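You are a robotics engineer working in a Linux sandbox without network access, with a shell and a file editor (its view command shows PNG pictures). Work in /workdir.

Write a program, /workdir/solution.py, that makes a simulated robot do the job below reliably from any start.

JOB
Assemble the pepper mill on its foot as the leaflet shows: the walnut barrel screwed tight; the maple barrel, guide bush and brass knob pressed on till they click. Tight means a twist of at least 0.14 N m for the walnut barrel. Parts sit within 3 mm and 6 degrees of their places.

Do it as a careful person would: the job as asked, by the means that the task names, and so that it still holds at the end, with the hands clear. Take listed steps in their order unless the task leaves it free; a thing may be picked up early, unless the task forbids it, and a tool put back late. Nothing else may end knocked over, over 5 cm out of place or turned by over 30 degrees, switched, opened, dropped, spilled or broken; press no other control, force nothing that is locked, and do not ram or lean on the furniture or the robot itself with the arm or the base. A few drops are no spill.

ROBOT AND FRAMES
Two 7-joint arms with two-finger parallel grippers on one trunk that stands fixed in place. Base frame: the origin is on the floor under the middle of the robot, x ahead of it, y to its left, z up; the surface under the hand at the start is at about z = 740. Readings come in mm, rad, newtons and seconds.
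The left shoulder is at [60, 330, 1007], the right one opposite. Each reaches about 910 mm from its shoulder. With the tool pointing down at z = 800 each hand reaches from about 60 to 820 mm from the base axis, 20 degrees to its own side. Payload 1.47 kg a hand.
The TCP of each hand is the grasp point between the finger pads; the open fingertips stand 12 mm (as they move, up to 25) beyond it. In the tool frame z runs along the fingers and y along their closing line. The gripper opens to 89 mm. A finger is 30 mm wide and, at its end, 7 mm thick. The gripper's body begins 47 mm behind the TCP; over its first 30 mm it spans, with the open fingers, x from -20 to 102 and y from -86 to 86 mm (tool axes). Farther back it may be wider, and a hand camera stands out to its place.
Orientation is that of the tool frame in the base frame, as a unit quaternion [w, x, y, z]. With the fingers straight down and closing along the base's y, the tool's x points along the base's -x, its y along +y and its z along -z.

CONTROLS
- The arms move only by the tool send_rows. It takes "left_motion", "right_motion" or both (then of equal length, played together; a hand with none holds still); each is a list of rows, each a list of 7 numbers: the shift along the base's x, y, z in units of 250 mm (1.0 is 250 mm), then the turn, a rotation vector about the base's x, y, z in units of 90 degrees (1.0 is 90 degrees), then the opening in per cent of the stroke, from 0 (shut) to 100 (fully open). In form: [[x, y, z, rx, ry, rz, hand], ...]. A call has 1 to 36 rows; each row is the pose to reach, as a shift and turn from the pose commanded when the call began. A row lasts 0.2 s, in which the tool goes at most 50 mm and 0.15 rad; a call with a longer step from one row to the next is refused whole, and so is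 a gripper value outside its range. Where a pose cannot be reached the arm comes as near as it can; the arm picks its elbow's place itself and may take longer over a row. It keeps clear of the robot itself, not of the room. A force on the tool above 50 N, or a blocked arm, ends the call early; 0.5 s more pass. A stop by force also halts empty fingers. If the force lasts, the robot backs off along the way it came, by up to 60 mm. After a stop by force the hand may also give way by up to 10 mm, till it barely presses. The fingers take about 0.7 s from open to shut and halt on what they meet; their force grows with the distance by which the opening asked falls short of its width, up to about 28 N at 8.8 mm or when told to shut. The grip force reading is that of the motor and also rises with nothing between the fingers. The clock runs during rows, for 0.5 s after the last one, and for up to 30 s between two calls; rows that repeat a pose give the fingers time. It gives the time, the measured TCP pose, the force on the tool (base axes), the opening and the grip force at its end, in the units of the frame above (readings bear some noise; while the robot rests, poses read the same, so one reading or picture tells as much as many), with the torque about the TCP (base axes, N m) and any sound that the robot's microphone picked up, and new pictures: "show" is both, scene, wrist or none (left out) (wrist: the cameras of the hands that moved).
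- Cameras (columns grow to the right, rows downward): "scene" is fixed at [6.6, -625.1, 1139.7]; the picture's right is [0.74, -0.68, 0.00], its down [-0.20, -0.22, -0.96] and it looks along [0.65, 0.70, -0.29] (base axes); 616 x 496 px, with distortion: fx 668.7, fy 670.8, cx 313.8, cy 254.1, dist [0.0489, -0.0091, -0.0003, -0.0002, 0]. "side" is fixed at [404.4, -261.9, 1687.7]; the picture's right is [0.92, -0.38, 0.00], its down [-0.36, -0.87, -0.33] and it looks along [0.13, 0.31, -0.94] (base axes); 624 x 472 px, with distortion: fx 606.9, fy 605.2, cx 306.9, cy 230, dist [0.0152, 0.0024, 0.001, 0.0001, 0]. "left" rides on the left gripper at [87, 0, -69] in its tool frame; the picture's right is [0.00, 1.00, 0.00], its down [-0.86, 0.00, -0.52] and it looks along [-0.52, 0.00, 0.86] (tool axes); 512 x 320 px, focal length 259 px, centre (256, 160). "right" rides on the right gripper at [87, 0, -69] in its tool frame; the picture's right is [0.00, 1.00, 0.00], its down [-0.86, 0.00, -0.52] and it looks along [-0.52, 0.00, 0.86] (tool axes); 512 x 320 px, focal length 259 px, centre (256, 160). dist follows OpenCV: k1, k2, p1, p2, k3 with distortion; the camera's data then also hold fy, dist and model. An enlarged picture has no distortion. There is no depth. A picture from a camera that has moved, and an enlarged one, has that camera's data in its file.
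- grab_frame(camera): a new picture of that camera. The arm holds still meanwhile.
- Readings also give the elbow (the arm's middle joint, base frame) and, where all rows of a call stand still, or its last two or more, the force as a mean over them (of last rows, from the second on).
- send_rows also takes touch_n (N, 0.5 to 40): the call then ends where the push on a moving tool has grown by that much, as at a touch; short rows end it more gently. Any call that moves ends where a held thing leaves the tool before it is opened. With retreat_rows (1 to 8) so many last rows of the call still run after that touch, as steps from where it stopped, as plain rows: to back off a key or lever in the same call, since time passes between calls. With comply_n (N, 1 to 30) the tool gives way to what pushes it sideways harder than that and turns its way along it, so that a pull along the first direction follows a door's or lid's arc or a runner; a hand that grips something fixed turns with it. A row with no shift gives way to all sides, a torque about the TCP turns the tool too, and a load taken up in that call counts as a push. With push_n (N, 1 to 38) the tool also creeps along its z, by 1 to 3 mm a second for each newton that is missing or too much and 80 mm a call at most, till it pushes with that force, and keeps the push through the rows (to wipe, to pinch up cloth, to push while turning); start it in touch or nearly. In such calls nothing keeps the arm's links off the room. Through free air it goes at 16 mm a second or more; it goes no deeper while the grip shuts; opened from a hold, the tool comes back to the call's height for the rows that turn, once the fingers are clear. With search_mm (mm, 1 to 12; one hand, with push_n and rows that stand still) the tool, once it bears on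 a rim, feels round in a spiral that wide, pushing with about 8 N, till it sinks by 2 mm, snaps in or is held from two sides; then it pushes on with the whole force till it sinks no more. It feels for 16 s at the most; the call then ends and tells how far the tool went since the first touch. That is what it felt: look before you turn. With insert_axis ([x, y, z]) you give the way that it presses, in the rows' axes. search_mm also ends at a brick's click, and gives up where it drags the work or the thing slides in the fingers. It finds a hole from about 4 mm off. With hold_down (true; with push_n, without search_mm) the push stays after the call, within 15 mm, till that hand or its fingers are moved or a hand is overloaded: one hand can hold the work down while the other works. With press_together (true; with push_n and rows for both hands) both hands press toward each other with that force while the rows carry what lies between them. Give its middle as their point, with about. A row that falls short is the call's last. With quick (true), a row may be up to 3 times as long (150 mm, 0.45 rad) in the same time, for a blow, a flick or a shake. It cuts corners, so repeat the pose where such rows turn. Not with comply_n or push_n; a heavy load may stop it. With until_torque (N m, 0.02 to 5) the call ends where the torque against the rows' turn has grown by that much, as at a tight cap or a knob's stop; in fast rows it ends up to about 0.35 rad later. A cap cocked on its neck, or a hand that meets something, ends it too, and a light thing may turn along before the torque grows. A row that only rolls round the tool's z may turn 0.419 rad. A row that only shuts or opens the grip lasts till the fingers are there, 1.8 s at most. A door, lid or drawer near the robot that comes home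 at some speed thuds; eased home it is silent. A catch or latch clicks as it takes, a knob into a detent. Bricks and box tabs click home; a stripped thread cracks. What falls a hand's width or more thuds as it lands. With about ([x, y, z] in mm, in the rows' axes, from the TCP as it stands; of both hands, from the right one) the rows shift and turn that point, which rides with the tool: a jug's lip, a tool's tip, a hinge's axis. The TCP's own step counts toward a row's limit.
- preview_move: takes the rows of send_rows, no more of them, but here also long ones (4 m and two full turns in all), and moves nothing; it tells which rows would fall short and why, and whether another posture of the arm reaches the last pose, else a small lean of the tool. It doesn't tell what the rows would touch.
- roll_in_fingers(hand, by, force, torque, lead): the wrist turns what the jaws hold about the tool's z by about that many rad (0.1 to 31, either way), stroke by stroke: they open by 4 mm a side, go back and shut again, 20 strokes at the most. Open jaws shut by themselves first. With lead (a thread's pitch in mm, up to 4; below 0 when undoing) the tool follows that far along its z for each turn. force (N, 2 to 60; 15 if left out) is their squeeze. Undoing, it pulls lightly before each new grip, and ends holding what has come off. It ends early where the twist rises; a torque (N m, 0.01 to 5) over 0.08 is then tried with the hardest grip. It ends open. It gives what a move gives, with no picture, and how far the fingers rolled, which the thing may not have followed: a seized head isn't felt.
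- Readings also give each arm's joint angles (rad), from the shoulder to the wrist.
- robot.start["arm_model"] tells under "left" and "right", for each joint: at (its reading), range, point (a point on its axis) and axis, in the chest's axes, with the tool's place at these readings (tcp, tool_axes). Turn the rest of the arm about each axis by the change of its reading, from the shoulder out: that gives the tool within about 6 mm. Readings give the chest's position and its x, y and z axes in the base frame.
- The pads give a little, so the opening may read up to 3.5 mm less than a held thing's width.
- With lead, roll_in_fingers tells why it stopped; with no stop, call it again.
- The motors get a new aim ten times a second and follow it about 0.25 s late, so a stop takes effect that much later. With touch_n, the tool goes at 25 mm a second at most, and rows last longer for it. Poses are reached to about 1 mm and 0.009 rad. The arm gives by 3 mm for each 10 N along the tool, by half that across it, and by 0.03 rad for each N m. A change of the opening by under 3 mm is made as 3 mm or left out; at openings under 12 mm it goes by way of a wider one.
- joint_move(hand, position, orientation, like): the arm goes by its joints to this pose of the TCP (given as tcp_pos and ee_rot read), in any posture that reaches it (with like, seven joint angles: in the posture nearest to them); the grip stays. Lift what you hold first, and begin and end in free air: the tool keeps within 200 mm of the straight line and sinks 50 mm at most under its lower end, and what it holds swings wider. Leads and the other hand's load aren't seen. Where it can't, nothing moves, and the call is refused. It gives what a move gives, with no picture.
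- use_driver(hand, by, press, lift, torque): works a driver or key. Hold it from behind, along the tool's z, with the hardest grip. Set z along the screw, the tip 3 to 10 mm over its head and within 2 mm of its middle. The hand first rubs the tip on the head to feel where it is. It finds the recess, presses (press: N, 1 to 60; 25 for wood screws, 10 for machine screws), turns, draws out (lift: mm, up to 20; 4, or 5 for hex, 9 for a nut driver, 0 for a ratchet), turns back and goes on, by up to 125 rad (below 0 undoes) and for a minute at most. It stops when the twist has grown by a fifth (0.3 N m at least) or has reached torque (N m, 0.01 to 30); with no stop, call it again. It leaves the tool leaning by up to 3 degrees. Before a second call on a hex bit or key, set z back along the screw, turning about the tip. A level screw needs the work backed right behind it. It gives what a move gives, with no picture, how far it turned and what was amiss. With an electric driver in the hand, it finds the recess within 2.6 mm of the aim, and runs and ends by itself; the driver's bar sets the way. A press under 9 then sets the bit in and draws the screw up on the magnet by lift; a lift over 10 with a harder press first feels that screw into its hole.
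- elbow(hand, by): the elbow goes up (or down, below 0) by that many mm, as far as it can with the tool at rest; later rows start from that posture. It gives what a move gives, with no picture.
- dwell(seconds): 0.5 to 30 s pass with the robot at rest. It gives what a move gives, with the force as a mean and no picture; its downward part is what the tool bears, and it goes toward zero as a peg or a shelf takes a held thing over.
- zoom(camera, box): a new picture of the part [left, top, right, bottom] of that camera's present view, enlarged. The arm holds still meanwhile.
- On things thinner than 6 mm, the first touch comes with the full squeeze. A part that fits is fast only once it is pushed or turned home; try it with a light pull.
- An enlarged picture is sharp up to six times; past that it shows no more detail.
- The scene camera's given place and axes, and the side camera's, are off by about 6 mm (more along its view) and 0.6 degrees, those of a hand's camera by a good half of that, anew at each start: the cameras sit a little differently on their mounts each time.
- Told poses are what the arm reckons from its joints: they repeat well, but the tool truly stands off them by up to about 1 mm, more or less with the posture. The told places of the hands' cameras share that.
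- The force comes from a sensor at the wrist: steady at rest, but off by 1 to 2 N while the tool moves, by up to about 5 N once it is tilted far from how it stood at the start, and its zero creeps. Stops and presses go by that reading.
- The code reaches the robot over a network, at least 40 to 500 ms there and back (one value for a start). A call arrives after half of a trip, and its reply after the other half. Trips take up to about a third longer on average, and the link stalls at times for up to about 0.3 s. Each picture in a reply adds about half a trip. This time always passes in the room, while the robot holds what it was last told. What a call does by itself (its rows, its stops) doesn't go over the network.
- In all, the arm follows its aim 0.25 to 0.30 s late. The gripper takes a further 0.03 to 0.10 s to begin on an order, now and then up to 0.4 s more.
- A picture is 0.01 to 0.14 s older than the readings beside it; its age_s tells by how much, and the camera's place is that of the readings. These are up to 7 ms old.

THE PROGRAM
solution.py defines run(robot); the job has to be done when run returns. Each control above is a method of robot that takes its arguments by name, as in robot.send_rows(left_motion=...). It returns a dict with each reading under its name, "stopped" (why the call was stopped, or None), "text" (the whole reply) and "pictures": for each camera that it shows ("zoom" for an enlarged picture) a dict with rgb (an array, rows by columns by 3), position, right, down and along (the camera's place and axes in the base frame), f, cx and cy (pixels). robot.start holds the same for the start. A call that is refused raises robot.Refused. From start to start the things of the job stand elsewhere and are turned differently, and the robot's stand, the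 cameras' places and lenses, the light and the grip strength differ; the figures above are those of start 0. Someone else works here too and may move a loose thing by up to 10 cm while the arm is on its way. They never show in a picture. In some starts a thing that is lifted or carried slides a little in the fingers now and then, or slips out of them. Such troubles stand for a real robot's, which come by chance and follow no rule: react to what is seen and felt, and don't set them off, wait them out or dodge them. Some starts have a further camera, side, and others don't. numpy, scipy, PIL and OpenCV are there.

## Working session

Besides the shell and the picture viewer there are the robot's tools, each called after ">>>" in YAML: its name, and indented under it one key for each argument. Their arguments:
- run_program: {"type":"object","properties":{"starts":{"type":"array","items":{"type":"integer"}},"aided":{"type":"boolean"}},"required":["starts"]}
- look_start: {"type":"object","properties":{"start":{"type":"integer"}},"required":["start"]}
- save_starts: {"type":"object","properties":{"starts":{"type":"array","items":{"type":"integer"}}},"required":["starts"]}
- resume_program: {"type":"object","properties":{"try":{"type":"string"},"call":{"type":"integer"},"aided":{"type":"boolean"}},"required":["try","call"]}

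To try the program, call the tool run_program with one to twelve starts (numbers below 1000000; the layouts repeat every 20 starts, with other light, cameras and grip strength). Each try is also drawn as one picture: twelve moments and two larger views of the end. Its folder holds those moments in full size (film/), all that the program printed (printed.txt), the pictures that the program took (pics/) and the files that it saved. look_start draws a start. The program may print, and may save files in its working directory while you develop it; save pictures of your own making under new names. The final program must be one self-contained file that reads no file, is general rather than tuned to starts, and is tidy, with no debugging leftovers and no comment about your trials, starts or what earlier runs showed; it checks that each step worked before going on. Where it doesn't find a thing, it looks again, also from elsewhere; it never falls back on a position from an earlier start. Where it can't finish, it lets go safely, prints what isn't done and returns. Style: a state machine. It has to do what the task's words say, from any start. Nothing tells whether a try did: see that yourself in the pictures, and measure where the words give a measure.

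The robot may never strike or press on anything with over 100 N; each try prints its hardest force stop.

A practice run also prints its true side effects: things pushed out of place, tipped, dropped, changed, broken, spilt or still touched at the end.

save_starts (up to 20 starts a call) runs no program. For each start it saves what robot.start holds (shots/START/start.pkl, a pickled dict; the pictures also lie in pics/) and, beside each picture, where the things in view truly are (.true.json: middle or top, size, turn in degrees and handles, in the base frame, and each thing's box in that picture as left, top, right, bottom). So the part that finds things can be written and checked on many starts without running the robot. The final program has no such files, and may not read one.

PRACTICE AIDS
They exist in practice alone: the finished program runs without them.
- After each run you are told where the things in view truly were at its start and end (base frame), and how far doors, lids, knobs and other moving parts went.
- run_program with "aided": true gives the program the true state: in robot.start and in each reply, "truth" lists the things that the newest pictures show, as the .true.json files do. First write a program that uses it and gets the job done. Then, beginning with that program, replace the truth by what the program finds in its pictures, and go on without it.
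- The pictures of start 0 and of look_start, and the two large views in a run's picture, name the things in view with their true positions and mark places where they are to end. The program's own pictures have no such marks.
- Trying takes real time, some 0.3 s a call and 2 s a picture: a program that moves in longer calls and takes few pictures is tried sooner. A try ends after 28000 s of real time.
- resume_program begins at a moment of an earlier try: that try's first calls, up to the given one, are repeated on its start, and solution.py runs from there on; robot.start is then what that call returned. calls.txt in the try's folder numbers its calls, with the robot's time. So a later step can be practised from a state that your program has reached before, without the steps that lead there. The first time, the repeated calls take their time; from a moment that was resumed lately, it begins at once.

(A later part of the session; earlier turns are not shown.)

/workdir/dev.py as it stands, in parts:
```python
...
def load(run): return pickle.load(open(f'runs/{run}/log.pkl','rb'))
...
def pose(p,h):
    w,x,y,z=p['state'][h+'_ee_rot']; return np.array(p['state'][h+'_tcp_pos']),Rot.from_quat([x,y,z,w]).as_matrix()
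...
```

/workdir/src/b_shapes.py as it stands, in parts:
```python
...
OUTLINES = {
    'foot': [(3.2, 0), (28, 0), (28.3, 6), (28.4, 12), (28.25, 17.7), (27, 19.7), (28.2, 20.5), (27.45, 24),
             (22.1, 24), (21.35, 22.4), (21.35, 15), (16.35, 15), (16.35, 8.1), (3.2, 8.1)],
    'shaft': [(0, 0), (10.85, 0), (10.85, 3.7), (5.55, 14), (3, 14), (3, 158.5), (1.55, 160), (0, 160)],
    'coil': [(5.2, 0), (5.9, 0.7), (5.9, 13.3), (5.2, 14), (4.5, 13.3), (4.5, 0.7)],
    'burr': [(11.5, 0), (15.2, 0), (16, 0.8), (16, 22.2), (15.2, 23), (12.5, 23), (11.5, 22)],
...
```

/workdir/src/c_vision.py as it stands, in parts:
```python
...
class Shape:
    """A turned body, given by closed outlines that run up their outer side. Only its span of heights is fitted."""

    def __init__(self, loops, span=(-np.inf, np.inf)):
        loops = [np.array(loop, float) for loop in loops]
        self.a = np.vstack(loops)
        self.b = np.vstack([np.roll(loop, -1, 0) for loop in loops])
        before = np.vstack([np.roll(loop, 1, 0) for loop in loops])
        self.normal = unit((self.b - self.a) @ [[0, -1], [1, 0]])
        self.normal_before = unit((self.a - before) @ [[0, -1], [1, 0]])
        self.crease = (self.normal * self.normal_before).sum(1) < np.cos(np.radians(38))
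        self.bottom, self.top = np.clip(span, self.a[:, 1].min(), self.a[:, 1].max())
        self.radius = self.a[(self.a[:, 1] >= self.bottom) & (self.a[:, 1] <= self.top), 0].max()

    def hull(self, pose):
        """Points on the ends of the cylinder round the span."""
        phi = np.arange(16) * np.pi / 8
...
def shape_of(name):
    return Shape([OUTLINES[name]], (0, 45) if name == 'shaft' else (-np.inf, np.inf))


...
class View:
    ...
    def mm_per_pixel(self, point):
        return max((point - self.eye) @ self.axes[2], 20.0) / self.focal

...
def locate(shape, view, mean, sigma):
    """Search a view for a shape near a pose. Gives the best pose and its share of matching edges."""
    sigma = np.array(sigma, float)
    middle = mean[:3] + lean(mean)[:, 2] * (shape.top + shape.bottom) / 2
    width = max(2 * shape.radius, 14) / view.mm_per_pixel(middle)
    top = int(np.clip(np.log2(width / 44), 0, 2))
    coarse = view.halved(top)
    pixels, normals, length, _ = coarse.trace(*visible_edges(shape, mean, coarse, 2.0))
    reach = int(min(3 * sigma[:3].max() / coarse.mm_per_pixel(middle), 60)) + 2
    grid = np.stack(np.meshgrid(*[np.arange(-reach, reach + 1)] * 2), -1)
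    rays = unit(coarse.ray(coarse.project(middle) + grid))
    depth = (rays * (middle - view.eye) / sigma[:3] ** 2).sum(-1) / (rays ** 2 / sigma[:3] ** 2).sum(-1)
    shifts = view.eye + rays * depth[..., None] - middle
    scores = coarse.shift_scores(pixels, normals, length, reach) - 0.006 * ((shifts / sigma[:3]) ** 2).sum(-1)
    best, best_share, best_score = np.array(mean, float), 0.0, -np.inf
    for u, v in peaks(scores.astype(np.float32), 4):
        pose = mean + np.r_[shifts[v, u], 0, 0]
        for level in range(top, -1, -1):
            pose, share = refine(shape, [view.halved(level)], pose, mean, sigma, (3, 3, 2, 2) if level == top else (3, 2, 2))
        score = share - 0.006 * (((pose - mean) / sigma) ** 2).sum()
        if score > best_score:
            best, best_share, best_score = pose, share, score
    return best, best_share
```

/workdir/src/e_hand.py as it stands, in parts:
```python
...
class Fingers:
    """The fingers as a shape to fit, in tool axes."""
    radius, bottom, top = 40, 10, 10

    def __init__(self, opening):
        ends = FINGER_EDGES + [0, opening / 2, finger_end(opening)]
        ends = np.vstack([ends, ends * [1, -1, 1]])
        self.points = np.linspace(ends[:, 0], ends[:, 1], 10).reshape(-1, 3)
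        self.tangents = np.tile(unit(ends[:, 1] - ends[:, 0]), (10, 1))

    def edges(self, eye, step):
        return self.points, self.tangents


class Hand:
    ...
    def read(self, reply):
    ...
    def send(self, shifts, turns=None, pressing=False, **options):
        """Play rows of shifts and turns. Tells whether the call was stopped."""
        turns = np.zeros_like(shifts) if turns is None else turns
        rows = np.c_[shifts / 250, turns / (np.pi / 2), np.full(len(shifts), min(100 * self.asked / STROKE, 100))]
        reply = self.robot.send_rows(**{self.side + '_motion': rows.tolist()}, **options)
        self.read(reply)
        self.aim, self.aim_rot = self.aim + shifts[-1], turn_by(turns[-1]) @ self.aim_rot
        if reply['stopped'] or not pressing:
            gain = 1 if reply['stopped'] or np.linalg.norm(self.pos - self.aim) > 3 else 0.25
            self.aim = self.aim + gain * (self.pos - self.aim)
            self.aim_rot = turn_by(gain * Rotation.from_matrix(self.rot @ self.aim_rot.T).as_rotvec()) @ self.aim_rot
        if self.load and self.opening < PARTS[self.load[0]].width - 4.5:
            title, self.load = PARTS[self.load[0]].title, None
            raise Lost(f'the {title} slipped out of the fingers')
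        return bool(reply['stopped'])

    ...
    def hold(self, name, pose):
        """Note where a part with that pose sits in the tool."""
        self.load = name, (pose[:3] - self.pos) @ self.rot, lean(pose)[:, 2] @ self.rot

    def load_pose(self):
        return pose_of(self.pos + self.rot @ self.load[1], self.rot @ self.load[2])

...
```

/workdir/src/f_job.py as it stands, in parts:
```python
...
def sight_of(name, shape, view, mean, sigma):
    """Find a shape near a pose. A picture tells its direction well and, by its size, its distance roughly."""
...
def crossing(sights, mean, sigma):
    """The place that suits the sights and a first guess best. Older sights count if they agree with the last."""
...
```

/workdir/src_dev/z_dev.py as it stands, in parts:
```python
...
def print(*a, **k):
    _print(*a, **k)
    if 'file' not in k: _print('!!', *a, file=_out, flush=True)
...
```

```bash
cd /workdir && cat src/f_job.py; cat src_dev/z_dev.py; cat build.sh; cat replay.py
```

```text
# ---------------------------------------------------------------- sights

Sight = namedtuple('Sight', 'eye pose weight')


def sight_of(name, shape, view, mean, sigma):
    """Find a shape near a pose. A picture tells its direction well and, by its size, its distance roughly."""
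    pose, share = locate(shape, view, mean, sigma)
    if share < 0.48:
        raise Lost(f'the {PARTS[name].title} is not where it should be')
    ray = pose[:3] + lean(pose)[:, 2] * (shape.top + shape.bottom) / 2 - view.eye
    along, distance = np.outer(unit(ray), unit(ray)), np.linalg.norm(ray)
    across_error, along_error = 0.03 + 0.0008 * distance, distance * (0.002 + 0.06 / shape.radius)
    return Sight(view.eye, pose, (np.eye(3) - along) / across_error + along / along_error)


def crossing(sights, mean, sigma):
    """The place that suits the sights and a first guess best. Older sights count if they agree with the last."""
    last = sights[-1]
    sights = [s for s in sights if np.linalg.norm(np.cross(s.pose[:3] - last.pose[:3], unit(last.pose[:3] - last.eye))) < 3]
    rows = np.vstack([s.weight for s in sights] + [np.diag(1 / np.array(sigma))])
    sides = np.hstack([s.weight @ s.pose[:3] for s in sights] + [mean / sigma])
    return np.linalg.lstsq(rows, sides, rcond=None)[0]


def height_of(name):
    return max(z for _, z in OUTLINES[name])


# ---------------------------------------------------------------- the job

SCREWING_JOINTS = {'left': [0.3, 0.7, -0.2, 1.5, 0.6, 0.8, 1.6], 'right': [0.3, 0.8, 0.2, 1.4, 0.6, 0.9, 1.4]}
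MOST_SETBACKS = 6


class Job:
    """The state machine. Each state is a method that returns the next one, or None at the end."""

    def __init__(self, robot):
        self.robot = robot
        self.hands = Hand(robot, 'left'), Hand(robot, 'right')
        self.hand = self.hands[0]       # the one at work
        self.uncalibrated = list(self.hands)
        self.corners = self.middle = None
        self.places = {}                # undersides of the foot and of the loose parts
        self.built = {'foot': 0}        # heights of the parts in the mill
        self.setbacks = Counter()
        self.lost = True                # whether the board has to be looked over
        self.begin_part()

    def begin_part(self):
        self.name = next((name for name in PARTS if name not in self.built), None)
        self.part = PARTS.get(self.name)
        self.in_mill = self.tight = False
        self.target = None              # where the part's underside is to go next
        self.gap = 0.0                  # how far it stands over its place
        self.presses = 0
        for hand in self.hands:
            hand.clicks = 0

    def run(self):
        state = self.find_board
        while state:
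            try:
                state = state()
            except (Setback, self.robot.Refused) as trouble:
                print(f'Setback: {trouble}')
                self.setbacks[self.name] += 1
                self.lost = self.lost or isinstance(trouble, Lost)
                state = self.recover if self.setbacks[self.name] <= MOST_SETBACKS else self.give_up
            except Stuck as trouble:
                print(f'Stuck: {trouble}')
                state = self.give_up

    # ------------------------------------------------------------ what is known

    @property
    def mill(self):
        return self.places['foot']

    def stack_below(self, height):
        """The mill so far, to be fitted over a stretch up to a height, or up to the foot's rim."""
        return stack_of(self.built, (height - 45, max(height, height_of('foot')) + 0.5))

    def room(self, points, without):
        """The least distance from the points to the things on the board, taken as upright cylinders."""
        standing = [(name, place) for name, place in self.places.items() if name not in ('foot', without)]
        standing += [(name, self.mill + height * UP) for name, height in self.built.items() if name != without]
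        posts = np.array([(*place[:2], shape_of(name).radius, place[2] + height_of(name)) for name, place in standing])
        beside = np.linalg.norm(points[:, None, :2] - posts[:, :2], axis=2) - posts[:, 2]
        return np.maximum(beside, points[:, 2:] - posts[:, 3]).min() if len(posts) else np.inf

    def best_approach(self, name, place, hands, offsets, tilt=TILT):
        """The hand and attitude with the most room at a thing; offsets from the arm's plane, the easiest first."""
        part, options = PARTS[name], []
        for hand in hands:
            for rank, offset in enumerate(offsets):
                rot = attitude(hand.plane(place) + hand.sign * offset, tilt)
                points = hand_points(part.width + 18) @ rot.T + grip_place(place, rot, part.width, part.grip, part.back)
                room = min(self.room(points - depth * rot[:, 2], name) for depth in (0, 25, 50, 75))
                reach = np.linalg.norm((place - hand.shoulder)[:2])
                options.append((min(room, 14) - 0.5 * rank - 0.02 * reach - 0.2 * max(reach - 740, 0), hand, rot))
        return max(options, key=lambda option: option[0])[1:]

    # ------------------------------------------------------------ ways of moving

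    def overhead(self, hand, pos, rot):
        """The place over pos where the hand and its load pass over everything."""
        lowest = (hand.points(hand.opening) @ rot[2]).min()
        return np.r_[pos[:2], max(pos[2], BOARD_HEIGHT + ROD_TOP + 18 - lowest)]

    def travel(self, hand, pos, rot):
        """Rise, go over the top of everything and come down at a pose."""
        hand.move(self.overhead(hand, hand.aim, hand.aim_rot))
        over = self.overhead(hand, pos, rot)
        hand.move(over, rot)
        if over[2] > pos[2] + 1:
            hand.move(pos, rot, touch_n=TOUCH + 1)

    def parking_place(self, hand):
        return np.array([min(self.middle[0] - 110, 420), self.middle[1] + 300 * hand.sign, 1030])

    def park(self, hand):
        """Take a hand out of the way, in its usual posture."""
        place = self.parking_place(hand)
        usual, screwing = (attitude(hand.plane(place) + hand.sign * offset) for offset in (45, -55))
        if np.linalg.norm(hand.aim - place) > 30:
            self.travel(hand, place, usual if hand.usual_joints is None else screwing)
        if hand.usual_joints is not None:
            hand.swing(place, usual, hand.usual_joints)
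            hand.usual_joints = None

    def work_with(self, hand):
        """Give the room over the board to one hand."""
        for other in self.hands:
            if other is not hand or other.usual_joints is not None:
                self.park(other)
        self.hand = hand

    def take(self, hand, name, shape, place, rot, higher=0.0):
        """Close in on a thing, looking at it on the way, and shut the fingers on it. Gives where it stood."""
        part, level, sights = PARTS[name], place[2], []

        def grip_at(spot):
            return grip_place(spot, rot, part.width, part.grip + higher, part.back)

        def look(spread):
            view = hand.look(shape.hull(pose_of(place)), 4 + 2 * spread)
            sights.append(sight_of(name, shape, view, pose_of(place), [spread, spread, 0.8, 0.005, 0.005]))
            return crossing(sights, np.r_[place[:2], level], [30, 30, 0.7])

        hand.asked = part.width + 18
        self.travel(hand, self.overhead(hand, grip_at(place) - 110 * heading(rot)[0], rot), rot)
        place = look(6)
        hand.move(grip_at(place) - 70 * rot[:, 2], rot, touch_n=TOUCH + 1)
        place = look(3)
        hand.move(grip_at(place) - 4 * rot[:, 2], rot, touch_n=TOUCH + 1)
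        place = look(2)
        if hand.sink(grip_at(place), 1.5):
            hand.move(hand.aim + 0.8 * UP)
        hand.grip(0)
        if not -4 < hand.opening - part.width < 2:
            raise Lost(f'the fingers missed the {part.title}')
        return place

    def let_go(self, hand, width):
        """Open the fingers and draw back along them."""
        hand.load = None
        hand.grip(width + 13)
        hand.move(hand.aim - 65 * hand.aim_rot[:, 2])

    def see_load(self, view):
        """Note where the part now sits in the fingers."""
        before = self.hand.load_pose()
        sight = sight_of(self.name, shape_of(self.name), view, before, [1.5, 1.5, 1.5, 0.04, 0.04])
        slid = abs(sight.pose[2] - before[2]) > 1 or np.linalg.norm(sight.pose[3:] - before[3:]) > 0.03
        place = crossing([sight], before[:3], np.full(3, 2.0 if slid else 0.45))
        self.hand.hold(self.name, np.r_[place, sight.pose[3:]])

    # ------------------------------------------------------------ states

    def find_board(self):
        views = []
        for station in (None, (330, 140), (480, 200), (400, 420)):
            for hand in self.hands:
                if station:
                    hand.move(np.array([station[0], station[1] * hand.sign, 1090]), attitude(0, 0))
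                views.append(hand.look())
            self.corners = find_board(views, BOARD_HEIGHT)
            if self.corners is not None and cv2.contourArea(self.corners) > 105000:
                self.middle = self.corners.mean(0).astype(float)
                return self.find_fingers
        raise Stuck('the board is not to be seen')

    def find_fingers(self):
        for hand in self.hands:
            self.work_with(hand)
            hand.asked = 50
            for dx, dy in ((-180, 30), (-160, 110), (-210, -30)):
                self.travel(hand, np.r_[self.middle + [dx, dy * hand.sign], 965], attitude(0, 0))
                if hand.calibrate_place():
                    break
            else:
                raise Stuck(f'the {hand.side} camera does not show its fingers')
        return self.survey

    def survey(self):
        """Look over the board with the free hands till the mill and the next part are found."""
        top = max(height + height_of(name) for name, height in self.built.items() if name != 'shaft')
        wanted = {name: (shape_of(name), PARTS[name].tint) for name in PARTS if name not in self.built}
        wanted['foot'] = stack_of(self.built, (0, top)), PARTS['foot'].tint if top < 30 else None
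        needed = {'foot'} if self.in_mill or any(hand.load for hand in self.hands) else {'foot', self.name}
        found = {}
        for dx, dy in ((-90, 110), (-50, 10), (-130, 170)):
            for hand in sorted((hand for hand in self.hands if not hand.load), key=lambda hand: hand is not self.hand):
                self.work_with(hand)
                centre = self.middle + [0, dy * hand.sign]
                self.travel(hand, np.r_[centre + [dx, 0], 1030], attitude(0, 0))
                view = hand.look(np.array([[*centre + (x, y), BOARD_HEIGHT + 0.25 * (x + 140)]
                                           for x in (-140, 140) for y in (-170, 170)]))
                for name, (score, place) in things_in(view, wanted, self.corners, BOARD_HEIGHT, 15).items():
                    score -= 0.001 * abs(place[1] - centre[1])
                    if score > found.get(name, (0,))[0]:
                        found[name] = score, place
            if needed <= found.keys():
                self.places = {name: np.r_[place[:2], BOARD_HEIGHT] for name, (_, place) in found.items()}
                self.lost = False
                return self.calibrate
        raise Stuck(' and '.join(f'the {PARTS[name].title}' for name in needed - found.keys()) + ' cannot be found')

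    def calibrate(self):
        """Let each camera see the foot from four places, to learn how it is turned on its mount."""
        rot, shape = attitude(0, 10), shape_of('foot')
        while self.uncalibrated:
            hand, sights = self.uncalibrated[-1], []
            self.work_with(hand)
            for offset in ((-250, 0, 360), (-195, 80, 285), (-195, -80, 285), (-170, 0, 270)):
                hand.move(self.mill + offset - rot @ hand.eye, rot)
                view = hand.look(shape.hull(pose_of(self.mill)), 14)
                sights.append(sight_of('foot', shape, view, pose_of(self.mill), [5, 5, 3, 0.004, 0.004]))
            self.places['foot'] = np.r_[hand.calibrate_turn(sights)[:2], BOARD_HEIGHT]
            self.uncalibrated.pop()
        if self.in_mill:
            return self.return_to_mill
        return self.carry if any(hand.load for hand in self.hands) else self.pick

    def pick(self):
        if self.name not in self.places:
            return self.survey
        hand, rot = self.best_approach(self.name, self.places[self.name], self.hands, (45, 35, 55, 27, 65, 75, 85))
        self.work_with(hand)
        self.places[self.name] = self.take(hand, self.name, shape_of(self.name), self.places[self.name], rot)
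        hand.hold(self.name, pose_of(self.places[self.name]))
        hand.move(hand.aim + 15 * UP)
        return self.carry

    def carry(self):
        """Bring the part over the mill and find, from two sides and then from close by, where it has to enter."""
        hand = next(hand for hand in self.hands if hand.load)
        self.work_with(hand)
        on_rod = self.part.entry == ROD_TOP
        rot = self.attitude_at_mill(hand)
        ahead, left = heading(rot)
        if on_rod:
            shape = stack_of({name: height - ROD_TOP for name, height in self.built.items()}, (-30, 0))
            origin, entry, tilt = self.mill + ROD_TOP * UP, 0, 0.03
        else:
            shape, origin, entry, tilt = self.stack_below(self.part.entry), self.mill, self.part.entry, 0.004
        level, sights = origin[2], []

        def look(spread, others):
            view = hand.look(np.vstack([shape.hull(pose_of(origin)), *others]), 3 + 2 * spread)
            if others:
                self.see_load(view)
            view = view.behind(shape_of(self.name), hand.load_pose())
            sights.append(sight_of('foot', shape, view, pose_of(origin), [spread, spread, 0.8, tilt, tilt]))
            return crossing(sights, np.r_[origin[:2], level], [30, 30, 0.7])

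        for side in (1, -1):
            stand = side * 40 * left if on_rod else side * 70 * left - 100 * ahead
            self.travel(hand, *hand.carrying(self.mill + (ROD_TOP + 27) * UP + stand, rot))
            origin = look(5 if side > 0 else 3, [])
        self.travel(hand, *hand.carrying(origin + (entry + 12) * UP, rot))
        for _ in range(3):
            origin = look(1.5, [shape_of(self.name).hull(hand.load_pose())])
            self.target = origin + entry * UP
            miss = hand.load_pose() - pose_of(self.target)
            hand.move(*hand.carrying(self.target + 6 * UP, rot))
            if np.linalg.norm(miss[:2]) < 1.2 and np.linalg.norm(miss[3:]) < 0.015:
                break
        if not on_rod:
            self.places['foot'] = origin
        return self.lower

    def attitude_at_mill(self, hand):
        offsets = (45, 35, 55, 27, 65, 75)
        options = []
        for rank, offset in enumerate(offsets):
            rot = attitude(hand.plane(self.mill) + hand.sign * offset)
< truncated lines 302-311 >
...art.home + (SCREW_TRAVEL if self.name == 'walnut' else 0)
        level = self.target[2] - part.entry

        def height():
            return hand.load_pose()[2] - level

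        stages = [(max(part.entry - 6, rest - 2), 1.2)]
        if part.entry - rest > 20:
            stages += [(rest + 10, 5.0)]
        stages += [(rest - 2, 1.5)]
        for goal, pace in stages:
            for _ in range(3):
                if height() < max(goal, rest) + 0.7:
                    break
                pos = hand.aim + (goal - height() + hand.pos[2] - hand.aim[2]) * UP
                if hand.sink(pos, pace) and height() > rest + 0.7 and hand.push(7, 3) < 1:
                    break
            if height() > max(goal, rest) + 2:
                break
            self.in_mill = True
        if not self.in_mill:
            hand.move(hand.aim + 12 * UP)
            raise Setback(f'the {part.title} did not enter')
        self.let_go(hand, part.width)
        return self.check

    def return_to_mill(self):
        hand = min(self.hands, key=lambda hand: np.linalg.norm(self.mill - hand.shoulder))
        self.work_with(hand)
        rot, part = self.attitude_at_mill(hand), self.part
        hand.asked = part.width + 13
        self.travel(hand, grip_place(self.mill + part.home * UP, rot, part.width, part.grip, part.back) - 65 * rot[:, 2], rot)
        return self.check

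    def check(self):
        """See how the part sits on the mill, and choose what it still needs."""
        name, part, hand = self.name, self.part, self.hand
        shape, below = shape_of(name), self.stack_below(part.home)
        home = pose_of(self.mill + part.home * UP)
        view = hand.look(np.vstack([shape.hull(home), below.hull(pose_of(self.mill))]), 8)
        sight = sight_of('foot', below, view.behind(shape, home), pose_of(self.mill), [2.5, 2.5, 0.6, 0.004, 0.004])
        self.places['foot'] = np.r_[sight.pose[:2], BOARD_HEIGHT]
        home = pose_of(sight.pose[:3] + part.home * UP)
        self.in_mill = False
        pose = sight_of(name, shape, view.behind(below, sight.pose), home, [0.5, 0.5, 4, 0.05, 0.05]).pose
        self.in_mill, self.gap = True, pose[2] - home[2]
        self.places.pop(name, None)
        seated = self.gap < 1.3 and np.linalg.norm(pose[3:]) < np.radians(3)
        if name == 'walnut':
            if not (seated and self.tight):
                return self.screw
        elif not seated or (part.clicks and not any(hand.clicks for hand in self.hands)):
            return self.press
        self.built[name] = part.home
        self.begin_part()
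        return self.pick if self.name else self.finish

    def press(self):
        """Set the fingertips on the part's top, either side of the shaft, and press it home."""
        hand, part = self.hand, self.part
        self.presses += 1
        if self.presses > 3 or part.straddle is None:
            raise Stuck(f'the {part.title} does not go home')
        rot, top = hand.aim_rot, self.mill + (part.home + self.gap + height_of(self.name)) * UP
        hand.grip(part.straddle)
        hand.move(grip_place(top, rot, part.straddle, 5, 0), rot, touch_n=TOUCH)
        if hand.sink(hand.aim - (10 + max(self.gap, 0)) * UP, 1.2):
            hand.push(HARDEST_PRESS if part.clicks else 10, 6 + max(self.gap, 0))
        hand.move(hand.aim + 5 * UP)
        hand.asked = part.width + 13
        hand.move(grip_place(self.mill + part.home * UP, rot, part.width, part.grip, part.back) - 65 * rot[:, 2])
        return self.check

    def screw(self):
        """The left hand holds the foot while the right one turns the barrel, stroke by stroke."""
        holder, turner = self.hands
        self.presses += 1
        if self.presses > 3:
            raise Stuck('the walnut barrel does not come tight')
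        for hand in self.hands:
            self.park(hand)
        for hand in self.hands:
            place, joints = self.parking_place(hand), hand.joints
            hand.swing(place, attitude(hand.plane(place) - 55 * hand.sign), SCREWING_JOINTS[hand.side])
            hand.usual_joints = joints
        _, rot = self.best_approach('foot', self.mill, [holder], (-57, -47, -67, -37, -77), 42)
        shape = stack_of({**self.built, 'walnut': self.part.home + self.gap}, (0, 60))
        self.places['foot'] = self.take(holder, 'foot', shape, self.mill, rot)
        first, last = min(125, turner.plane(self.mill) + 91), turner.plane(self.mill) + 22
        shape = Shape([OUTLINES['walnut']], (15, 70))
        axis = self.take(turner, 'walnut', shape, self.mill + (self.part.home + self.gap) * UP, attitude(first), 2.5)
        self.hand, sweep, drop = turner, np.radians(first - last), 0.0

        def turn(angle, down, count, **options):
            turns = np.arange(1, count + 1)[:, None] / count * angle * UP
            arm = turner.aim - axis
            shifts = Rotation.from_rotvec(turns).apply(arm) - arm - turns / angle * down
            return turner.send(shifts, turns, **options)

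        def twist():
            """Torque about the mill's axis, as both wrists feel it."""
            reply = self.robot.dwell(seconds=0.8)
            for hand in self.hands:
                hand.read(reply)
            felt = [hand.torque[2] + np.cross(hand.pos - axis, hand.force)[2] / 1000 for hand in self.hands]
            return (felt[0] - felt[1]) / 2

        start, start_rot = turner.aim, turner.aim_rot
        for _ in range(int((SCREW_TRAVEL / PITCH + 1) * 2 * np.pi / sweep) + 1):
            free = twist()
            down = min(PITCH * sweep / (2 * np.pi), max(self.gap - drop, 0))
            if turn(-sweep, down, 16, until_torque=0.15):
                for _ in range(8):
                    self.tight = twist() - free > TIGHT
                    if self.tight:
                        break
                    turn(-0.03, 0, 2, pressing=True)
            drop += down
            turner.grip(45)
            if self.tight:
                break
            back = Rotation.from_matrix(start_rot @ turner.aim_rot.T).as_rotvec()[2]
            turn(back, 0, 11)
            turner.move(start - drop * UP, start_rot)
            turner.grip(0)
        self.let_go(turner, self.part.width)
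        self.let_go(holder, PARTS['foot'].width)
        return self.check

    def recover(self):
        """Get both hands clear, keeping hold of a part that is still in the fingers, and look afresh."""
        for hand in self.hands:
            if not hand.load and self.overhead(hand, hand.aim, hand.aim_rot)[2] > hand.aim[2] + 25:
                self.let_go(hand, max(hand.opening, self.part.width if self.part else 0))
        if self.middle is None:
            return self.find_board
        if not self.name:
            return self.finish
        return self.survey if self.lost else self.calibrate

    def finish(self):
        for hand in self.hands:
            self.park(hand)

    def give_up(self):
        """Put down what is held, take the hands away and tell what is left."""
        try:
            for hand in self.hands:
                if hand.load:
                    place = self.places.get(self.name, np.r_[self.middle - [90, 0], BOARD_HEIGHT])
                    self.work_with(hand)
                    pos, rot = hand.carrying(place, attitude(hand.plane(place) + 45 * hand.sign))
                    self.travel(hand, pos + 10 * UP, rot)
                    hand.sink(pos - 2 * UP, 1.5)
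                    self.let_go(hand, self.part.width)
            if self.middle is not None:
                self.recover()
                self.finish()
        except (Setback, self.robot.Refused) as trouble:
            print(f'The hands are not clear: {trouble}')
        print('Not done: ' + ', '.join(part.title for name, part in PARTS.items() if name not in self.built))


def run(robot):
    Job(robot).run()


# ---- development wrapper
import pickle, sys, time, traceback
np.set_printoptions(precision=2, suppress=True, linewidth=200)
_out = open('trace.txt', 'w')
def say(*a): print(*a, file=_out, flush=True)
_print = print
def print(*a, **k):
    _print(*a, **k)
    if 'file' not in k: _print('!!', *a, file=_out, flush=True)
class Rec:
    def __init__(s, r):
        s.r = r; s.start = r.start; s.Refused = r.Refused; s.log = []; s.truth = {}; s.t = 0; s.note(r.start)
    def note(s, rep):
        t = rep.get('truth')
        if t:
            for x in (t.get('things', t) if isinstance(t, dict) else t): s.truth[x['name']] = dict(x, at=len(s.log))
        s.t = rep.get('time') or s.t
    def __getattr__(s, m):
        def call(**kw):
            try: rep = getattr(s.r, m)(**kw)
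            except s.Refused as e:
                s.log.append((m, kw, str(e))); raise
            q = dict(rep); q['pictures'] = {c: {k: v for k, v in p.items() if k != 'rgb'} for c, p in (rep.get('pictures') or {}).items()}
            s.log.append((m, kw, q)); s.note(rep)
            odd = [l[:150] for l in (rep.get('text') or '').split('\n') if l and not l.startswith(('left_', 'right_', 'time', 'chest')) and 'joints allow' not in l]
            if odd and m != 'zoom': say('    #%d %s' % (len(s.log), m), odd)
            return rep
        return call
    def true(s, name):
        t = [t for k, t in s.truth.items() if name in k and not (name == 'coil' and 'seat' in k) and t['at'] == len(s.log)]
        return '' if not t else 'TRUE %s z%s t%s' % (t[0]['centre'][:2], t[0]['foot_top_z'], t[0]['tilt'])
REC = None; LAST = {}; HOOK = []
_locate = locate
def locate(shape, view, mean, sigma):
    pose, share = _locate(shape, view, mean, sigma); LAST.update(pose=pose, share=share)
    if isinstance(shape, Fingers): say('  fingers', pose[:3], round(share, 2))
    return pose, share
_sight_of = sight_of
def sight_of(name, shape, view, mean, sigma):
    try: return _sight_of(name, shape, view, mean, sigma)
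    finally:
        p = LAST['pose']; say('  #%d see %-6s' % (len(REC.log), name), p[:3], 'lean', np.degrees(p[3:]).round(1), 'd', p[:3] - mean[:3], 'share %.2f' % LAST['share'], REC.true(name))
        for h in HOOK: h(name, shape, view, mean, p, LAST['share'])
_crossing = crossing
def crossing(*a):
    p = _crossing(*a); say('        ->', p); return p
_things_in = things_in
def things_in(*a):
    f = _things_in(*a); say('  #%d survey' % len(REC.log), {n: (round(float(s), 2), *[int(round(v)) for v in p[:2]]) for n, (s, p) in f.items()}); return f
def _wrap(cls, m, text):
    f = getattr(cls, m)
    def g(self, *a, **k):
        if cls is Job: say('== %s %s  #%d t=%.0f' % (m, self.name, len(REC.log), REC.t))
        r = f(self, *a, **k)
        if text: say('  #%d %s' % (len(REC.log), m), text(self, r, a))
        return r
    setattr(cls, m, g)
for m in 'find_board find_fingers survey calibrate pick carry lower return_to_mill press screw recover finish give_up'.split(): _wrap(Job, m, None)
_wrap(Job, 'check', lambda s, r, a: '')
_wrap(Hand, 'calibrate_turn', lambda s, r, a: '%s %s eye %s turn %s' % (s.side, r, s.eye - CAMERA_PLACE, np.degrees(Rotation.from_matrix(s.axes.T @ CAMERA_AXES).as_rotvec())))
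_wrap(Hand, 'sink', lambda s, r, a: '%s touched %s pos %s load %s F %s op %.1f' % (s.side, r, s.pos, s.load_pose()[:3] if s.load else '', s.force, s.opening))
_wrap(Hand, 'push', lambda s, r, a: 'sunk %.1f clicks %d' % (r, s.clicks))
_wrap(Hand, 'grip', lambda s, r, a: '%s asked %.0f opening %.1f pos %s' % (s.side, a[0], s.opening, s.pos))
_send = Hand.send
def send(self, shifts, turns=None, pressing=False, **o):
    r = _send(self, shifts, turns, pressing, **o)
    if pressing or 'until_torque' in o: say('      #%d press' % len(REC.log), self.pos, 'aim', self.aim - self.pos, 'F', self.force, 'T', self.torque)
    return r
Hand.send = send
def run(robot):
    global REC
    REC = Rec(robot); t0 = time.time()
    try: Job(REC).run()
    except Exception: print(traceback.format_exc())
    finally:
        print('calls', len(REC.log), 'robot time', REC.t)
        if type(robot).__name__ != 'Replay': pickle.dump((robot.start, REC.log), open('replies.pkl', 'wb'))
#!/bin/sh
cd /workdir; cat src/*.py > solution.py
if [ "$1" = dev ]; then cat src_dev/z_dev.py >> solution.py; fi
python3 -c "import ast;ast.parse(open('solution.py').read())" && wc -l solution.py
"""replay.py RUN [first last]: re-runs solution code on recorded replies, draws the fits to tmp/fit/"""
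import sys,os,pickle,glob,shutil,numpy as np,cv2
from PIL import Image
class Done(BaseException): pass
class Replay:
    class Refused(Exception): pass
    def __init__(s,run,last):
        s.dir=f'/workdir/runs/{run}'; s.start,s.log=pickle.load(open(s.dir+'/replies.pkl','rb')); s.i=0; s.last=last
        s.files=iter(sorted(glob.glob(s.dir+'/pics/*_zoom.png'),key=lambda f:int(os.path.basename(f).split('_')[0])))
    def __getattr__(s,m):
        def call(**kw):
            if s.i>=min(len(s.log),s.last): raise Done
            mm,k,rep=s.log[s.i]
            if mm!=m: print('diverged at',s.i+1,m,mm); raise Done
            s.i+=1
            if isinstance(rep,str): raise s.Refused(rep)
            rep=dict(rep); rep['pictures']={c:dict(p,rgb=np.array(Image.open(next(s.files)).convert('RGB'))) for c,p in rep['pictures'].items()}
            return rep
        return call
def replay(run,first=0,last=10**6,own=False,hook=None):
    os.makedirs('/workdir/tmp/fit',exist_ok=True); os.chdir('/workdir/tmp')
    G={}
    src=''.join(open(f).read() for f in sorted(glob.glob('/workdir/src/*.py')))+open('/workdir/src_dev/z_dev.py').read() if own else open(f'/workdir/runs/{run}/solution.py').read()
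    exec(compile(src,'sol','exec'),G); R=Replay(run,last); ims={}
    def draw(name,shape,view,mean,pose,share):
        if hook: hook(R.i,name,shape,view,mean,pose,share,G)
        if R.i<first: return
        if R.i not in ims:
            rgb=np.clip(np.exp(view.image)-40,0,255); ims[R.i]=[cv2.resize((255*(rgb/255.)**.7).astype(np.uint8),None,fx=1.25,fy=1.25,interpolation=cv2.INTER_CUBIC),'']
        im=ims[R.i][0]; ims[R.i][1]+=' %s %.2f'%(name,share)
        for u,w in (view.project(G['visible_edges'](shape,pose,view,7.)[0])+.5)*1.25-.5:
            if 0<=u<im.shape[1] and 0<=w<im.shape[0]: cv2.circle(im,(int(u*16),int(w*16)),13,(0,255,0) if name!='foot' else (255,0,255),-1,cv2.LINE_AA,4)
    G['HOOK'].append(draw)
    try: G['run'](R)
    except Done: pass
    for i,(im,t) in ims.items():
        im=np.ascontiguousarray(im[::-1,::-1]); cv2.putText(im,'#%d%s'%(i,t),(4,16),0,.55,(255,255,0),1,cv2.LINE_AA); cv2.imwrite(f'/workdir/tmp/fit/{run}_{i}.png',im[...,::-1])
    return G
if __name__=='__main__':
    run=sys.argv[1]; want=[int(a) for a in sys.argv[2:]]
    if not all(os.path.exists(f'/workdir/tmp/fit/{run}_{i}.png') for i in want): replay(run,0,max(want)+1)
    from dev import sheet
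    sheet([cv2.imread(f'/workdir/tmp/fit/{run}_{i}.png')[...,::-1] for i in want if os.path.exists(f'/workdir/tmp/fit/{run}_{i}.png')],'/workdir/tmp/s.png',2 if len(want)<7 else 3)
```

```bash
cd /workdir && sed -n 268,305p src/f_job.py; ls; ls runs; cat runs/016_start2/trace.txt | tail -80
```

```text
            origin, entry, tilt = self.mill + ROD_TOP * UP, 0, 0.03
        else:
            shape, origin, entry, tilt = self.stack_below(self.part.entry), self.mill, self.part.entry, 0.004
        level, sights = origin[2], []

        def look(spread, others):
            view = hand.look(np.vstack([shape.hull(pose_of(origin)), *others]), 3 + 2 * spread)
            if others:
                self.see_load(view)
            view = view.behind(shape_of(self.name), hand.load_pose())
            sights.append(sight_of('foot', shape, view, pose_of(origin), [spread, spread, 0.8, tilt, tilt]))
            return crossing(sights, np.r_[origin[:2], level], [30, 30, 0.7])

        for side in (1, -1):
            stand = side * 40 * left if on_rod else side * 70 * left - 100 * ahead
            self.travel(hand, *hand.carrying(self.mill + (ROD_TOP + 27) * UP + stand, rot))
            origin = look(5 if side > 0 else 3, [])
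        self.travel(hand, *hand.carrying(origin + (entry + 12) * UP, rot))
        for _ in range(3):
            origin = look(1.5, [shape_of(self.name).hull(hand.load_pose())])
            self.target = origin + entry * UP
            miss = hand.load_pose() - pose_of(self.target)
            hand.move(*hand.carrying(self.target + 6 * UP, rot))
            if np.linalg.norm(miss[:2]) < 1.2 and np.linalg.norm(miss[3:]) < 0.015:
                break
        if not on_rod:
            self.places['foot'] = origin
        return self.lower

    def attitude_at_mill(self, hand):
        offsets = (45, 35, 55, 27, 65, 75)
        options = []
        for rank, offset in enumerate(offsets):
            rot = attitude(hand.plane(self.mill) + hand.sign * offset)
            pos = grip_place(self.mill + self.part.home * UP, rot, self.part.width, self.part.grip, self.part.back)
            points = hand_points(self.part.width + 13) @ rot.T + pos
            points = points[np.linalg.norm(points[:, :2] - self.mill[:2], axis=1) > 45]
            options.append((min(self.room(points, self.name), 14) - 0.5 * rank, rot))
ba.py
build.sh
dev.py
dv.py
e1.py
e10.py
e2.py
e3.py
e3lib.py
e4.py
e5.py
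e6.py
e7.py
e8.py
e9.py
fing.py
kin0.py
lib0.py
mont.py
pics
prof0.py
prof1.py
replay.py
runs
shots
solution.py
src
src_dev
start0
t1.py
t2.py
t3.py
t4.py
tmp
002_start0
003_start3
004_start1
005_start1
006_start1
007_start1
008_start1
009_start1
010_start1
011_start1
012_start2
012_start5
013_start1
014_start1
014_start2
015_start1
015_start2
016_start1
016_start2
  #170 sink left touched True pos [603.11  99.76 857.07] load [608.66 102.43 775.09] F [-0.3 -0.2  0.5] op 32.8
  #171 grip left asked 47 opening 47.2 pos [603.11  99.76 857.07]
== check walnut  #172 t=339
  #173 see foot   [608.99 102.62 754.51] lean [ 0.  -0.1] d [ 0.77  0.01 -0.06] share 0.73 TRUE [609.0, 103.0] z[754.0, 778.0] t0
  #173 see walnut [608.3  102.4  774.79] lean [-0.1  0.3] d [-0.69 -0.22  5.28] share 0.88 TRUE [609.0, 103.0] z[774.0, 843.0] t0
  #173 check 
== screw walnut  #173 t=339
  #179 see foot   [608.28 101.48 754.52] lean [-0.1  0.2] d [-0.71 -1.14  0.52] share 0.73 TRUE [609.0, 103.0] z[754.0, 778.0] t0
        -> [608.34 101.16 754.24]
  #181 see foot   [608.44 102.6  755.42] lean [-0.1  0.2] d [0.1  1.44 1.18] share 0.60 TRUE [609.0, 103.0] z[754.0, 778.0] t0
        -> [608.39 102.28 755.22]
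  #183 see foot   [608.48 102.29 755.47] lean [-0.2  0. ] d [0.09 0.01 0.25] share 0.58 TRUE [609.0, 103.0] z[754.0, 778.0] t0
        -> [608.4  102.48 755.39]
  #184 sink left touched False pos [605.73 117.4  783.17] load  F [0.1 0.  0.1] op 75.2
  #185 grip left asked 0 opening 56.0 pos [605.43 117.4  783.07]
    #186 send_rows ['right hand out of reach, approached as far as the arm can: row 11 (row 11: the arm is stretched; short by 6.0 mm and 0.017 rad)']
    #187 send_rows ['right hand out of reach, approached as far as the arm can: row 1 (row 1: the arm is stretched; short by 12.0 mm and 0.017 rad)']
    #188 send_rows ['right hand out of reach, approached as far as the arm can: row 1 (row 1: the arm is stretched; short by 10.0 mm and 0.017 rad)']
    #189 send_rows ['right hand out of reach, approached as far as the arm can: row 1 (row 1: the arm is stretched; short by 11.0 mm and 0.035 rad)']
!! Setback: the right hand cannot reach its place
== recover walnut  #189 t=378
  #190 grip left asked 69 opening 69.2 pos [605.43 117.5  782.97]
== calibrate walnut  #191 t=381
== return_to_mill walnut  #191 t=381
== check walnut  #198 t=406
  #199 see foot   [608.12 103.11 754.84] lean [ 0.1 -0.3] d [-0.28  0.63 -0.55] share 0.77 TRUE [609.0, 103.0] z[754.0, 778.0] t0
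  #199 see walnut [607.66 102.96 774.59] lean [-0.1  0.3] d [-0.46 -0.15  4.75] share 0.88 TRUE [609.0, 103.0] z[774.0, 843.0] t0
  #199 check 
== screw walnut  #199 t=406
  #205 see foot   [607.8  101.05 754.94] lean [-0.4  0.1] d [-0.32 -2.06  0.94] share 0.81 TRUE [609.0, 103.0] z[754.0, 778.0] t0
        -> [607.91 100.47 754.43]
  #207 see foot   [607.86 102.67 755.6 ] lean [0.1 0.2] d [-0.05  2.2   1.17] share 0.58 TRUE [609.0, 103.0] z[754.0, 778.0] t0
        -> [607.92 101.8  755.34]
  #209 see foot   [607.99 102.51 755.74] lean [-0.2 -0.2] d [0.07 0.7  0.39] share 0.54 TRUE [609.0, 103.0] z[754.0, 778.0] t0
        -> [607.93 102.36 755.64]
  #210 sink left touched False pos [604.9  117.07 783.33] load  F [-0.2 -0.1  0. ] op 75.2
  #211 grip left asked 0 opening 56.0 pos [604.7  117.17 783.13]
    #212 send_rows ['right hand out of reach, approached as far as the arm can: row 11 (row 11: the arm is stretched; short by 6.0 mm and 0.017 rad)']
    #213 send_rows ['right hand out of reach, approached as far as the arm can: row 1 (row 1: the arm is stretched; short by 12.0 mm and 0.035 rad)']
    #214 send_rows ['right hand out of reach, approached as far as the arm can: row 1 (row 1: the arm is stretched; short by 11.0 mm and 0.035 rad)']
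    #215 send_rows ['right hand out of reach, approached as far as the arm can: row 1 (row 1: the arm is stretched; short by 12.0 mm and 0.035 rad)']
!! Setback: the right hand cannot reach its place
== recover walnut  #215 t=445
  #216 grip left asked 69 opening 69.2 pos [605.   117.17 783.13]
== calibrate walnut  #217 t=448
== return_to_mill walnut  #217 t=448
== check walnut  #224 t=472
  #225 see foot   [607.73 102.9  755.07] lean [ 0.1 -0.3] d [-0.2   0.55 -0.58] share 0.79 TRUE [609.0, 102.0] z[754.0, 778.0] t0
  #225 see walnut [607.29 102.74 774.75] lean [-0.1  0.4] d [-0.44 -0.16  4.68] share 0.90 TRUE [609.0, 102.0] z[774.0, 843.0] t0
  #225 check 
== screw walnut  #225 t=472
  #231 see foot   [607.47 101.14 754.91] lean [-0.4  0.1] d [-0.26 -1.76  0.91] share 0.82 TRUE [609.0, 102.0] z[754.0, 778.0] t0
        -> [607.58 100.58 754.42]
  #233 see foot   [607.42 102.51 755.53] lean [0.1 0.2] d [-0.15  1.93  1.11] share 0.56 TRUE [609.0, 102.0] z[754.0, 778.0] t0
        -> [607.5  101.79 755.29]
  #235 see foot   [607.88 102.45 755.58] lean [-0.2 -0.1] d [0.37 0.66 0.29] share 0.50 TRUE [609.0, 102.0] z[754.0, 778.0] t0
        -> [607.68 102.25 755.52]
  #236 sink left touched False pos [605.19 117.55 783.66] load  F [-0.1 -0.2  0.1] op 75.2
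  #237 grip left asked 0 opening 56.0 pos [604.89 116.75 783.76]
    #238 send_rows ['right hand out of reach, approached as far as the arm can: row 11 (row 11: the arm is stretched; short by 7.0 mm and 0.017 rad)']
    #239 send_rows ['right hand out of reach, approached as far as the arm can: row 1 (row 1: the arm is stretched; short by 12.0 mm and 0.035 rad)']
    #240 send_rows ['right hand out of reach, approached as far as the arm can: row 1 (row 1: the arm is stretched; short by 12.0 mm and 0.035 rad)']
    #241 send_rows ['right hand out of reach, approached as far as the arm can: row 1 (row 1: the arm is stretched; short by 12.0 mm and 0.035 rad)']
!! Setback: the right hand cannot reach its place
== recover walnut  #241 t=513
  #242 grip left asked 69 opening 69.2 pos [604.69 116.95 783.36]
== calibrate walnut  #243 t=516
== return_to_mill walnut  #243 t=516
== check walnut  #250 t=541
  #251 see foot   [607.63 102.74 754.87] lean [ 0.1 -0.3] d [-0.06  0.49 -0.65] share 0.82 TRUE [608.0, 102.0] z[754.0, 778.0] t0
  #251 see walnut [607.19 102.59 774.59] lean [-0.1  0.3] d [-0.44 -0.16  4.72] share 0.89 TRUE [608.0, 102.0] z[774.0, 843.0] t0
  #251 check 
== screw walnut  #251 t=541
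!! Stuck: the walnut barrel does not come tight
== give_up walnut  #251 t=541
== recover walnut  #251 t=541
  #252 grip left asked 60 opening 59.2 pos [566.14  85.31 903.78]
== finish walnut  #253 t=544
!! Not done: walnut barrel, purple band, maple barrel, guide bush, domed head, steel collar, brass knob
!! calls 255 robot time 549.3
```

View /workdir/start0/pics/000_scene.png

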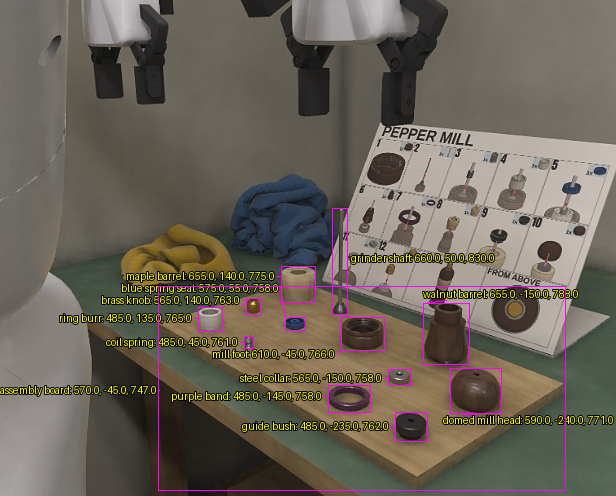

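```bash
cd /workdir && sed -n 305,316p src/f_job.py; grep -n "left the tool" -B6 -A8 runs/015_start1/trace.txt | head -60; cat kin0.py | head -80
```

```text
            options.append((min(self.room(points, self.name), 14) - 0.5 * rank, rot))
        return max(options, key=lambda option: option[0])[1]

    def lower(self):
        """Feel the part into its place, slowly where it enters and where it lands, and let go."""
        hand, part = self.hand, self.part
        rest = part.home + (SCREW_TRAVEL if self.name == 'walnut' else 0)
        level = self.target[2] - part.entry

        def height():
            return hand.load_pose()[2] - level

31-  #39 grip left asked 0 opening 6.0 pos [594.96  95.24 815.71]
32-== carry shaft  #40 t=74
33-    #42 send_rows ['heard: thud']
34-!! Setback: the grinder shaft slipped out of the fingers
35-== recover shaft  #42 t=79
36-== survey shaft  #42 t=79
37:    #43 send_rows ['stopped in row 1 (left hand): the held thing left the tool; the commanded pose is now the measured one']
38-!! Setback: something is in the way of the left hand
39-== recover shaft  #43 t=80
40-== survey shaft  #43 t=80
41-    #44 send_rows ['heard: thud']
42-  #45 survey {'band': (0.83, 433, -95), 'knob': (0.87, 514, 191), 'foot': (0.77, 559, 5), 'maple': (0.75, 603, 190), 'burr': (0.73, 433, 185), 'collar': (0.76, 513, -100), 'walnut': (0.65, 604, -100), 'coil': (0.62, 434, 96), 'seat': (0.52, 525, 105)}
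43-  #48 survey {'head': (0.94, 541, -191), 'foot': (0.8, 560, 5), 'bush': (0.8, 435, -185), 'band': (0.76, 434, -95), 'collar': (0.78, 515, -100), 'walnut': (0.71, 605, -100), 'coil': (0.66, 435, 95), 'seat': (0.56, 525, 106)}
44-  #50 survey {'head': (0.94, 541, -192), 'knob': (0.88, 515, 191), 'band': (0.82, 434, -95), 'walnut': (0.79, 605, -100), 'bush': (0.81, 434, -185), 'foot': (0.76, 559, 5), 'maple': (0.75, 605, 191), 'burr': (0.75, 435, 185), 'collar': (0.79, 515, -100), 'coil': (0.64, 435, 96), 'seat': (0.55, 526, 106)}
45-  #53 survey {'head': (0.92, 540, -192), 'band': (0.81, 434, -95), 'knob': (0.86, 514, 191), 'bush': (0.81, 434, -186), 'foot': (0.73, 559, 5), 'walnut': (0.71, 605, -100), 'collar': (0.76, 514, -100), 'maple': (0.7, 605, 191), 'burr': (0.71, 434, 186), 'seat': (0.53, 525, 106), 'coil': (0.54, 434, 95)}
class Kin:
    def __init__(s,start,h):
        m=start['arm_model'][h]; s.h=h
        s.q0=np.array(m['at']); s.lim=np.array(m['range']); C=np.array(start['chest axes']).T; o=np.array(start['chest position'])
        s.pt=np.array(m['point'])@C.T+o; s.ax=np.array(m['axis'])@C.T; s.ax/=np.linalg.norm(s.ax,axis=1)[:,None]
        s.tcp=C@m['tcp']+o; s.Rt=C@np.array(m['tool_axes']).T
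    def fk(s,q):
        R=np.eye(3); t=np.zeros(3); P=[];A=[]
        Rs=Rot.from_rotvec(s.ax*(q-s.q0)[:,None]).as_matrix()
        for i in range(7):
            P.append(R@s.pt[i]+t); A.append(R@s.ax[i])
            t=t+R@(s.pt[i]-Rs[i]@s.pt[i]); R=R@Rs[i]
        return R@s.tcp+t,R@s.Rt,np.array(P),np.array(A)
    def ik(s,p,R,q,it=60,up=0.0):
        q=np.array(q,float)
        for k in range(it):
            t,Rq,P,A=s.fk(q)
            e=np.r_[(p-t)/300,Rot.from_matrix(R@Rq.T).as_rotvec()]
            J=np.vstack([np.cross(A,t-P).T/300,A.T])
            Ji=J.T@np.linalg.inv(J@J.T+1e-3*np.eye(6))
            dq=Ji@e
            if up and k<it-15:
                g=np.r_[np.cross(A[:3],P[3]-P[:3])[:,2]/300,np.zeros(4)]
                dq+=up*(g-Ji@(J@g))
            dq*=min(1,0.3/max(np.abs(dq).max(),1e-9)); q+=dq
            if np.linalg.norm(e)<1e-4 and not up: break
        return q,np.linalg.norm(e)
```

```bash
cd /workdir && cp -r src tmp/src_bak1 && python3 - <<'EOF'
import re
def sub(path, old, new, count=1):
    s=open(path).read()
    assert old in s, (path, old)
    open(path,'w').write(s.replace(old,new,count))
sub('src/b_shapes.py', "'coil': [(5.2, 0), (5.9, 0.7), (5.9, 13.3), (5.2, 14), (4.5, 13.3), (4.5, 0.7)],",
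    "'coil': [(5.2, 0.25), (5.8, 0.8), (5.8, 13.2), (5.2, 13.75), (4.5, 13.2), (4.5, 0.8)],")
sub('src/c_vision.py', '''    """A turned body, given by closed outlines that run up their outer side. Only its span of heights is fitted."""

    def __init__(self, loops, span=(-np.inf, np.inf)):
''', '''    """A turned body, given by closed outlines that run up their outer side.

    Only its span of heights is fitted. rough tells how far the real edges may lie off the outlines.
    """

    def __init__(self, loops, span=(-np.inf, np.inf), rough=0.06):
        self.rough = rough
''')
sub('src/c_vision.py', "    return Shape([OUTLINES[name]], (0, 45) if name == 'shaft' else (-np.inf, np.inf))",
 "    return Shape([OUTLINES[name]], (0, 45) if name == 'shaft' else (-np.inf, np.inf), 0.2 if name == 'coil' else 0.06)")
sub('src/c_vision.py', '''    top = int(np.clip(np.log2(width / 44), 0, 2))
''', '''    finest = int(np.clip(np.log2(1.5 * shape.rough / view.mm_per_pixel(middle)), 0, 2))
    top = int(np.clip(np.log2(width / 44), finest, 2))
''')
sub('src/c_vision.py', "for level in range(top, -1, -1):", "for level in range(top, finest - 1, -1):")
sub('src/e_hand.py', "radius, bottom, top = 40, 10, 10", "radius, bottom, top, rough = 40, 10, 10, 0.06")
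sub('src/f_job.py', "distance * (0.002 + 0.06 / shape.radius)", "distance * (0.002 + shape.rough / shape.radius)")
sub('src/f_job.py', '''        before = self.hand.load_pose()
        sight = sight_of(self.name, shape_of(self.name), view, before, [1.5, 1.5, 1.5, 0.04, 0.04])
        slid = abs(sight.pose[2] - before[2]) > 1 or np.linalg.norm(sight.pose[3:] - before[3:]) > 0.03
        place = crossing([sight], before[:3], np.full(3, 2.0 if slid else 0.45))
        self.hand.hold(self.name, np.r_[place, sight.pose[3:]])
''', '''        shape, before = shape_of(self.name), self.hand.load_pose()
        sight = sight_of(self.name, shape, view, before, [1.5, 1.5, 1.5, 0.04, 0.04])
        turned = np.linalg.norm(sight.pose[3:] - before[3:]) > 0.02 + 2 * shape.rough / shape.radius
        if not turned:
            sight = sight_of(self.name, shape, view, before, [1.5, 1.5, 1.5, 1e-4, 1e-4])
        slid = turned or abs(sight.pose[2] - before[2]) > 1
        place = crossing([sight], before[:3], np.full(3, 2.0 if slid else 0.45))
        self.hand.hold(self.name, np.r_[place, sight.pose[3:]])
''')
sub('src/e_hand.py', '''        reply = self.robot.send_rows(**{self.side + '_motion': rows.tolist()}, **options)
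''', '''        reply = self.robot.send_rows(**{self.side + '_motion': rows.tolist()}, **options)
        if not self.load and 'left the tool' in (reply['stopped'] or ''):
            reply = self.robot.send_rows(**{self.side + '_motion': rows.tolist()}, **options)
''')
EOF
python3 - <<'EOF'
import pickle
s,log=pickle.load(open('/workdir/runs/015_start1/replies.pkl','rb'))
for i in (41,42):
    print(log[i][2]['stopped'], '|', log[i][2]['text'][:600])
EOF
```

```text
Traceback (most recent call last):
  File "<stdin>", line 2, in <module>
FileNotFoundError: [Errno 2] No such file or directory: '/workdir/runs/015_start1/replies.pkl'
```

```bash
cd /workdir && python3 - <<'EOF'
import pickle
s,log=pickle.load(open('/workdir/runs/016_start2/replies.pkl','rb'))
print({str(l[2].get('stopped')) for l in log if not isinstance(l[2],str)})
EOF
grep -n "4[1-4]" runs/015_start1/calls.txt | head
```

```text
{"stopped in row 6 (left hand): the force on the tool changed by as much as was asked; the commanded pose now lies on the row's line, as far along as the tool got", "stopped in row 3 (left hand): the force on the tool changed by as much as was asked; the commanded pose now lies on the row's line, as far along as the tool got", "stopped in row 8 (left hand): the force on the tool changed by as much as was asked; the commanded pose now lies on the row's line, as far along as the tool got", 'None'}
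19:19 41.2 s send_rows
20:20 41.3 s zoom
21:21 43.2 s send_rows
22:22 43.3 s zoom
41:41 76.2 s send_rows
42:42 78.9 s send_rows
43:43 79.7 s send_rows
44:44 82.2 s send_rows
```

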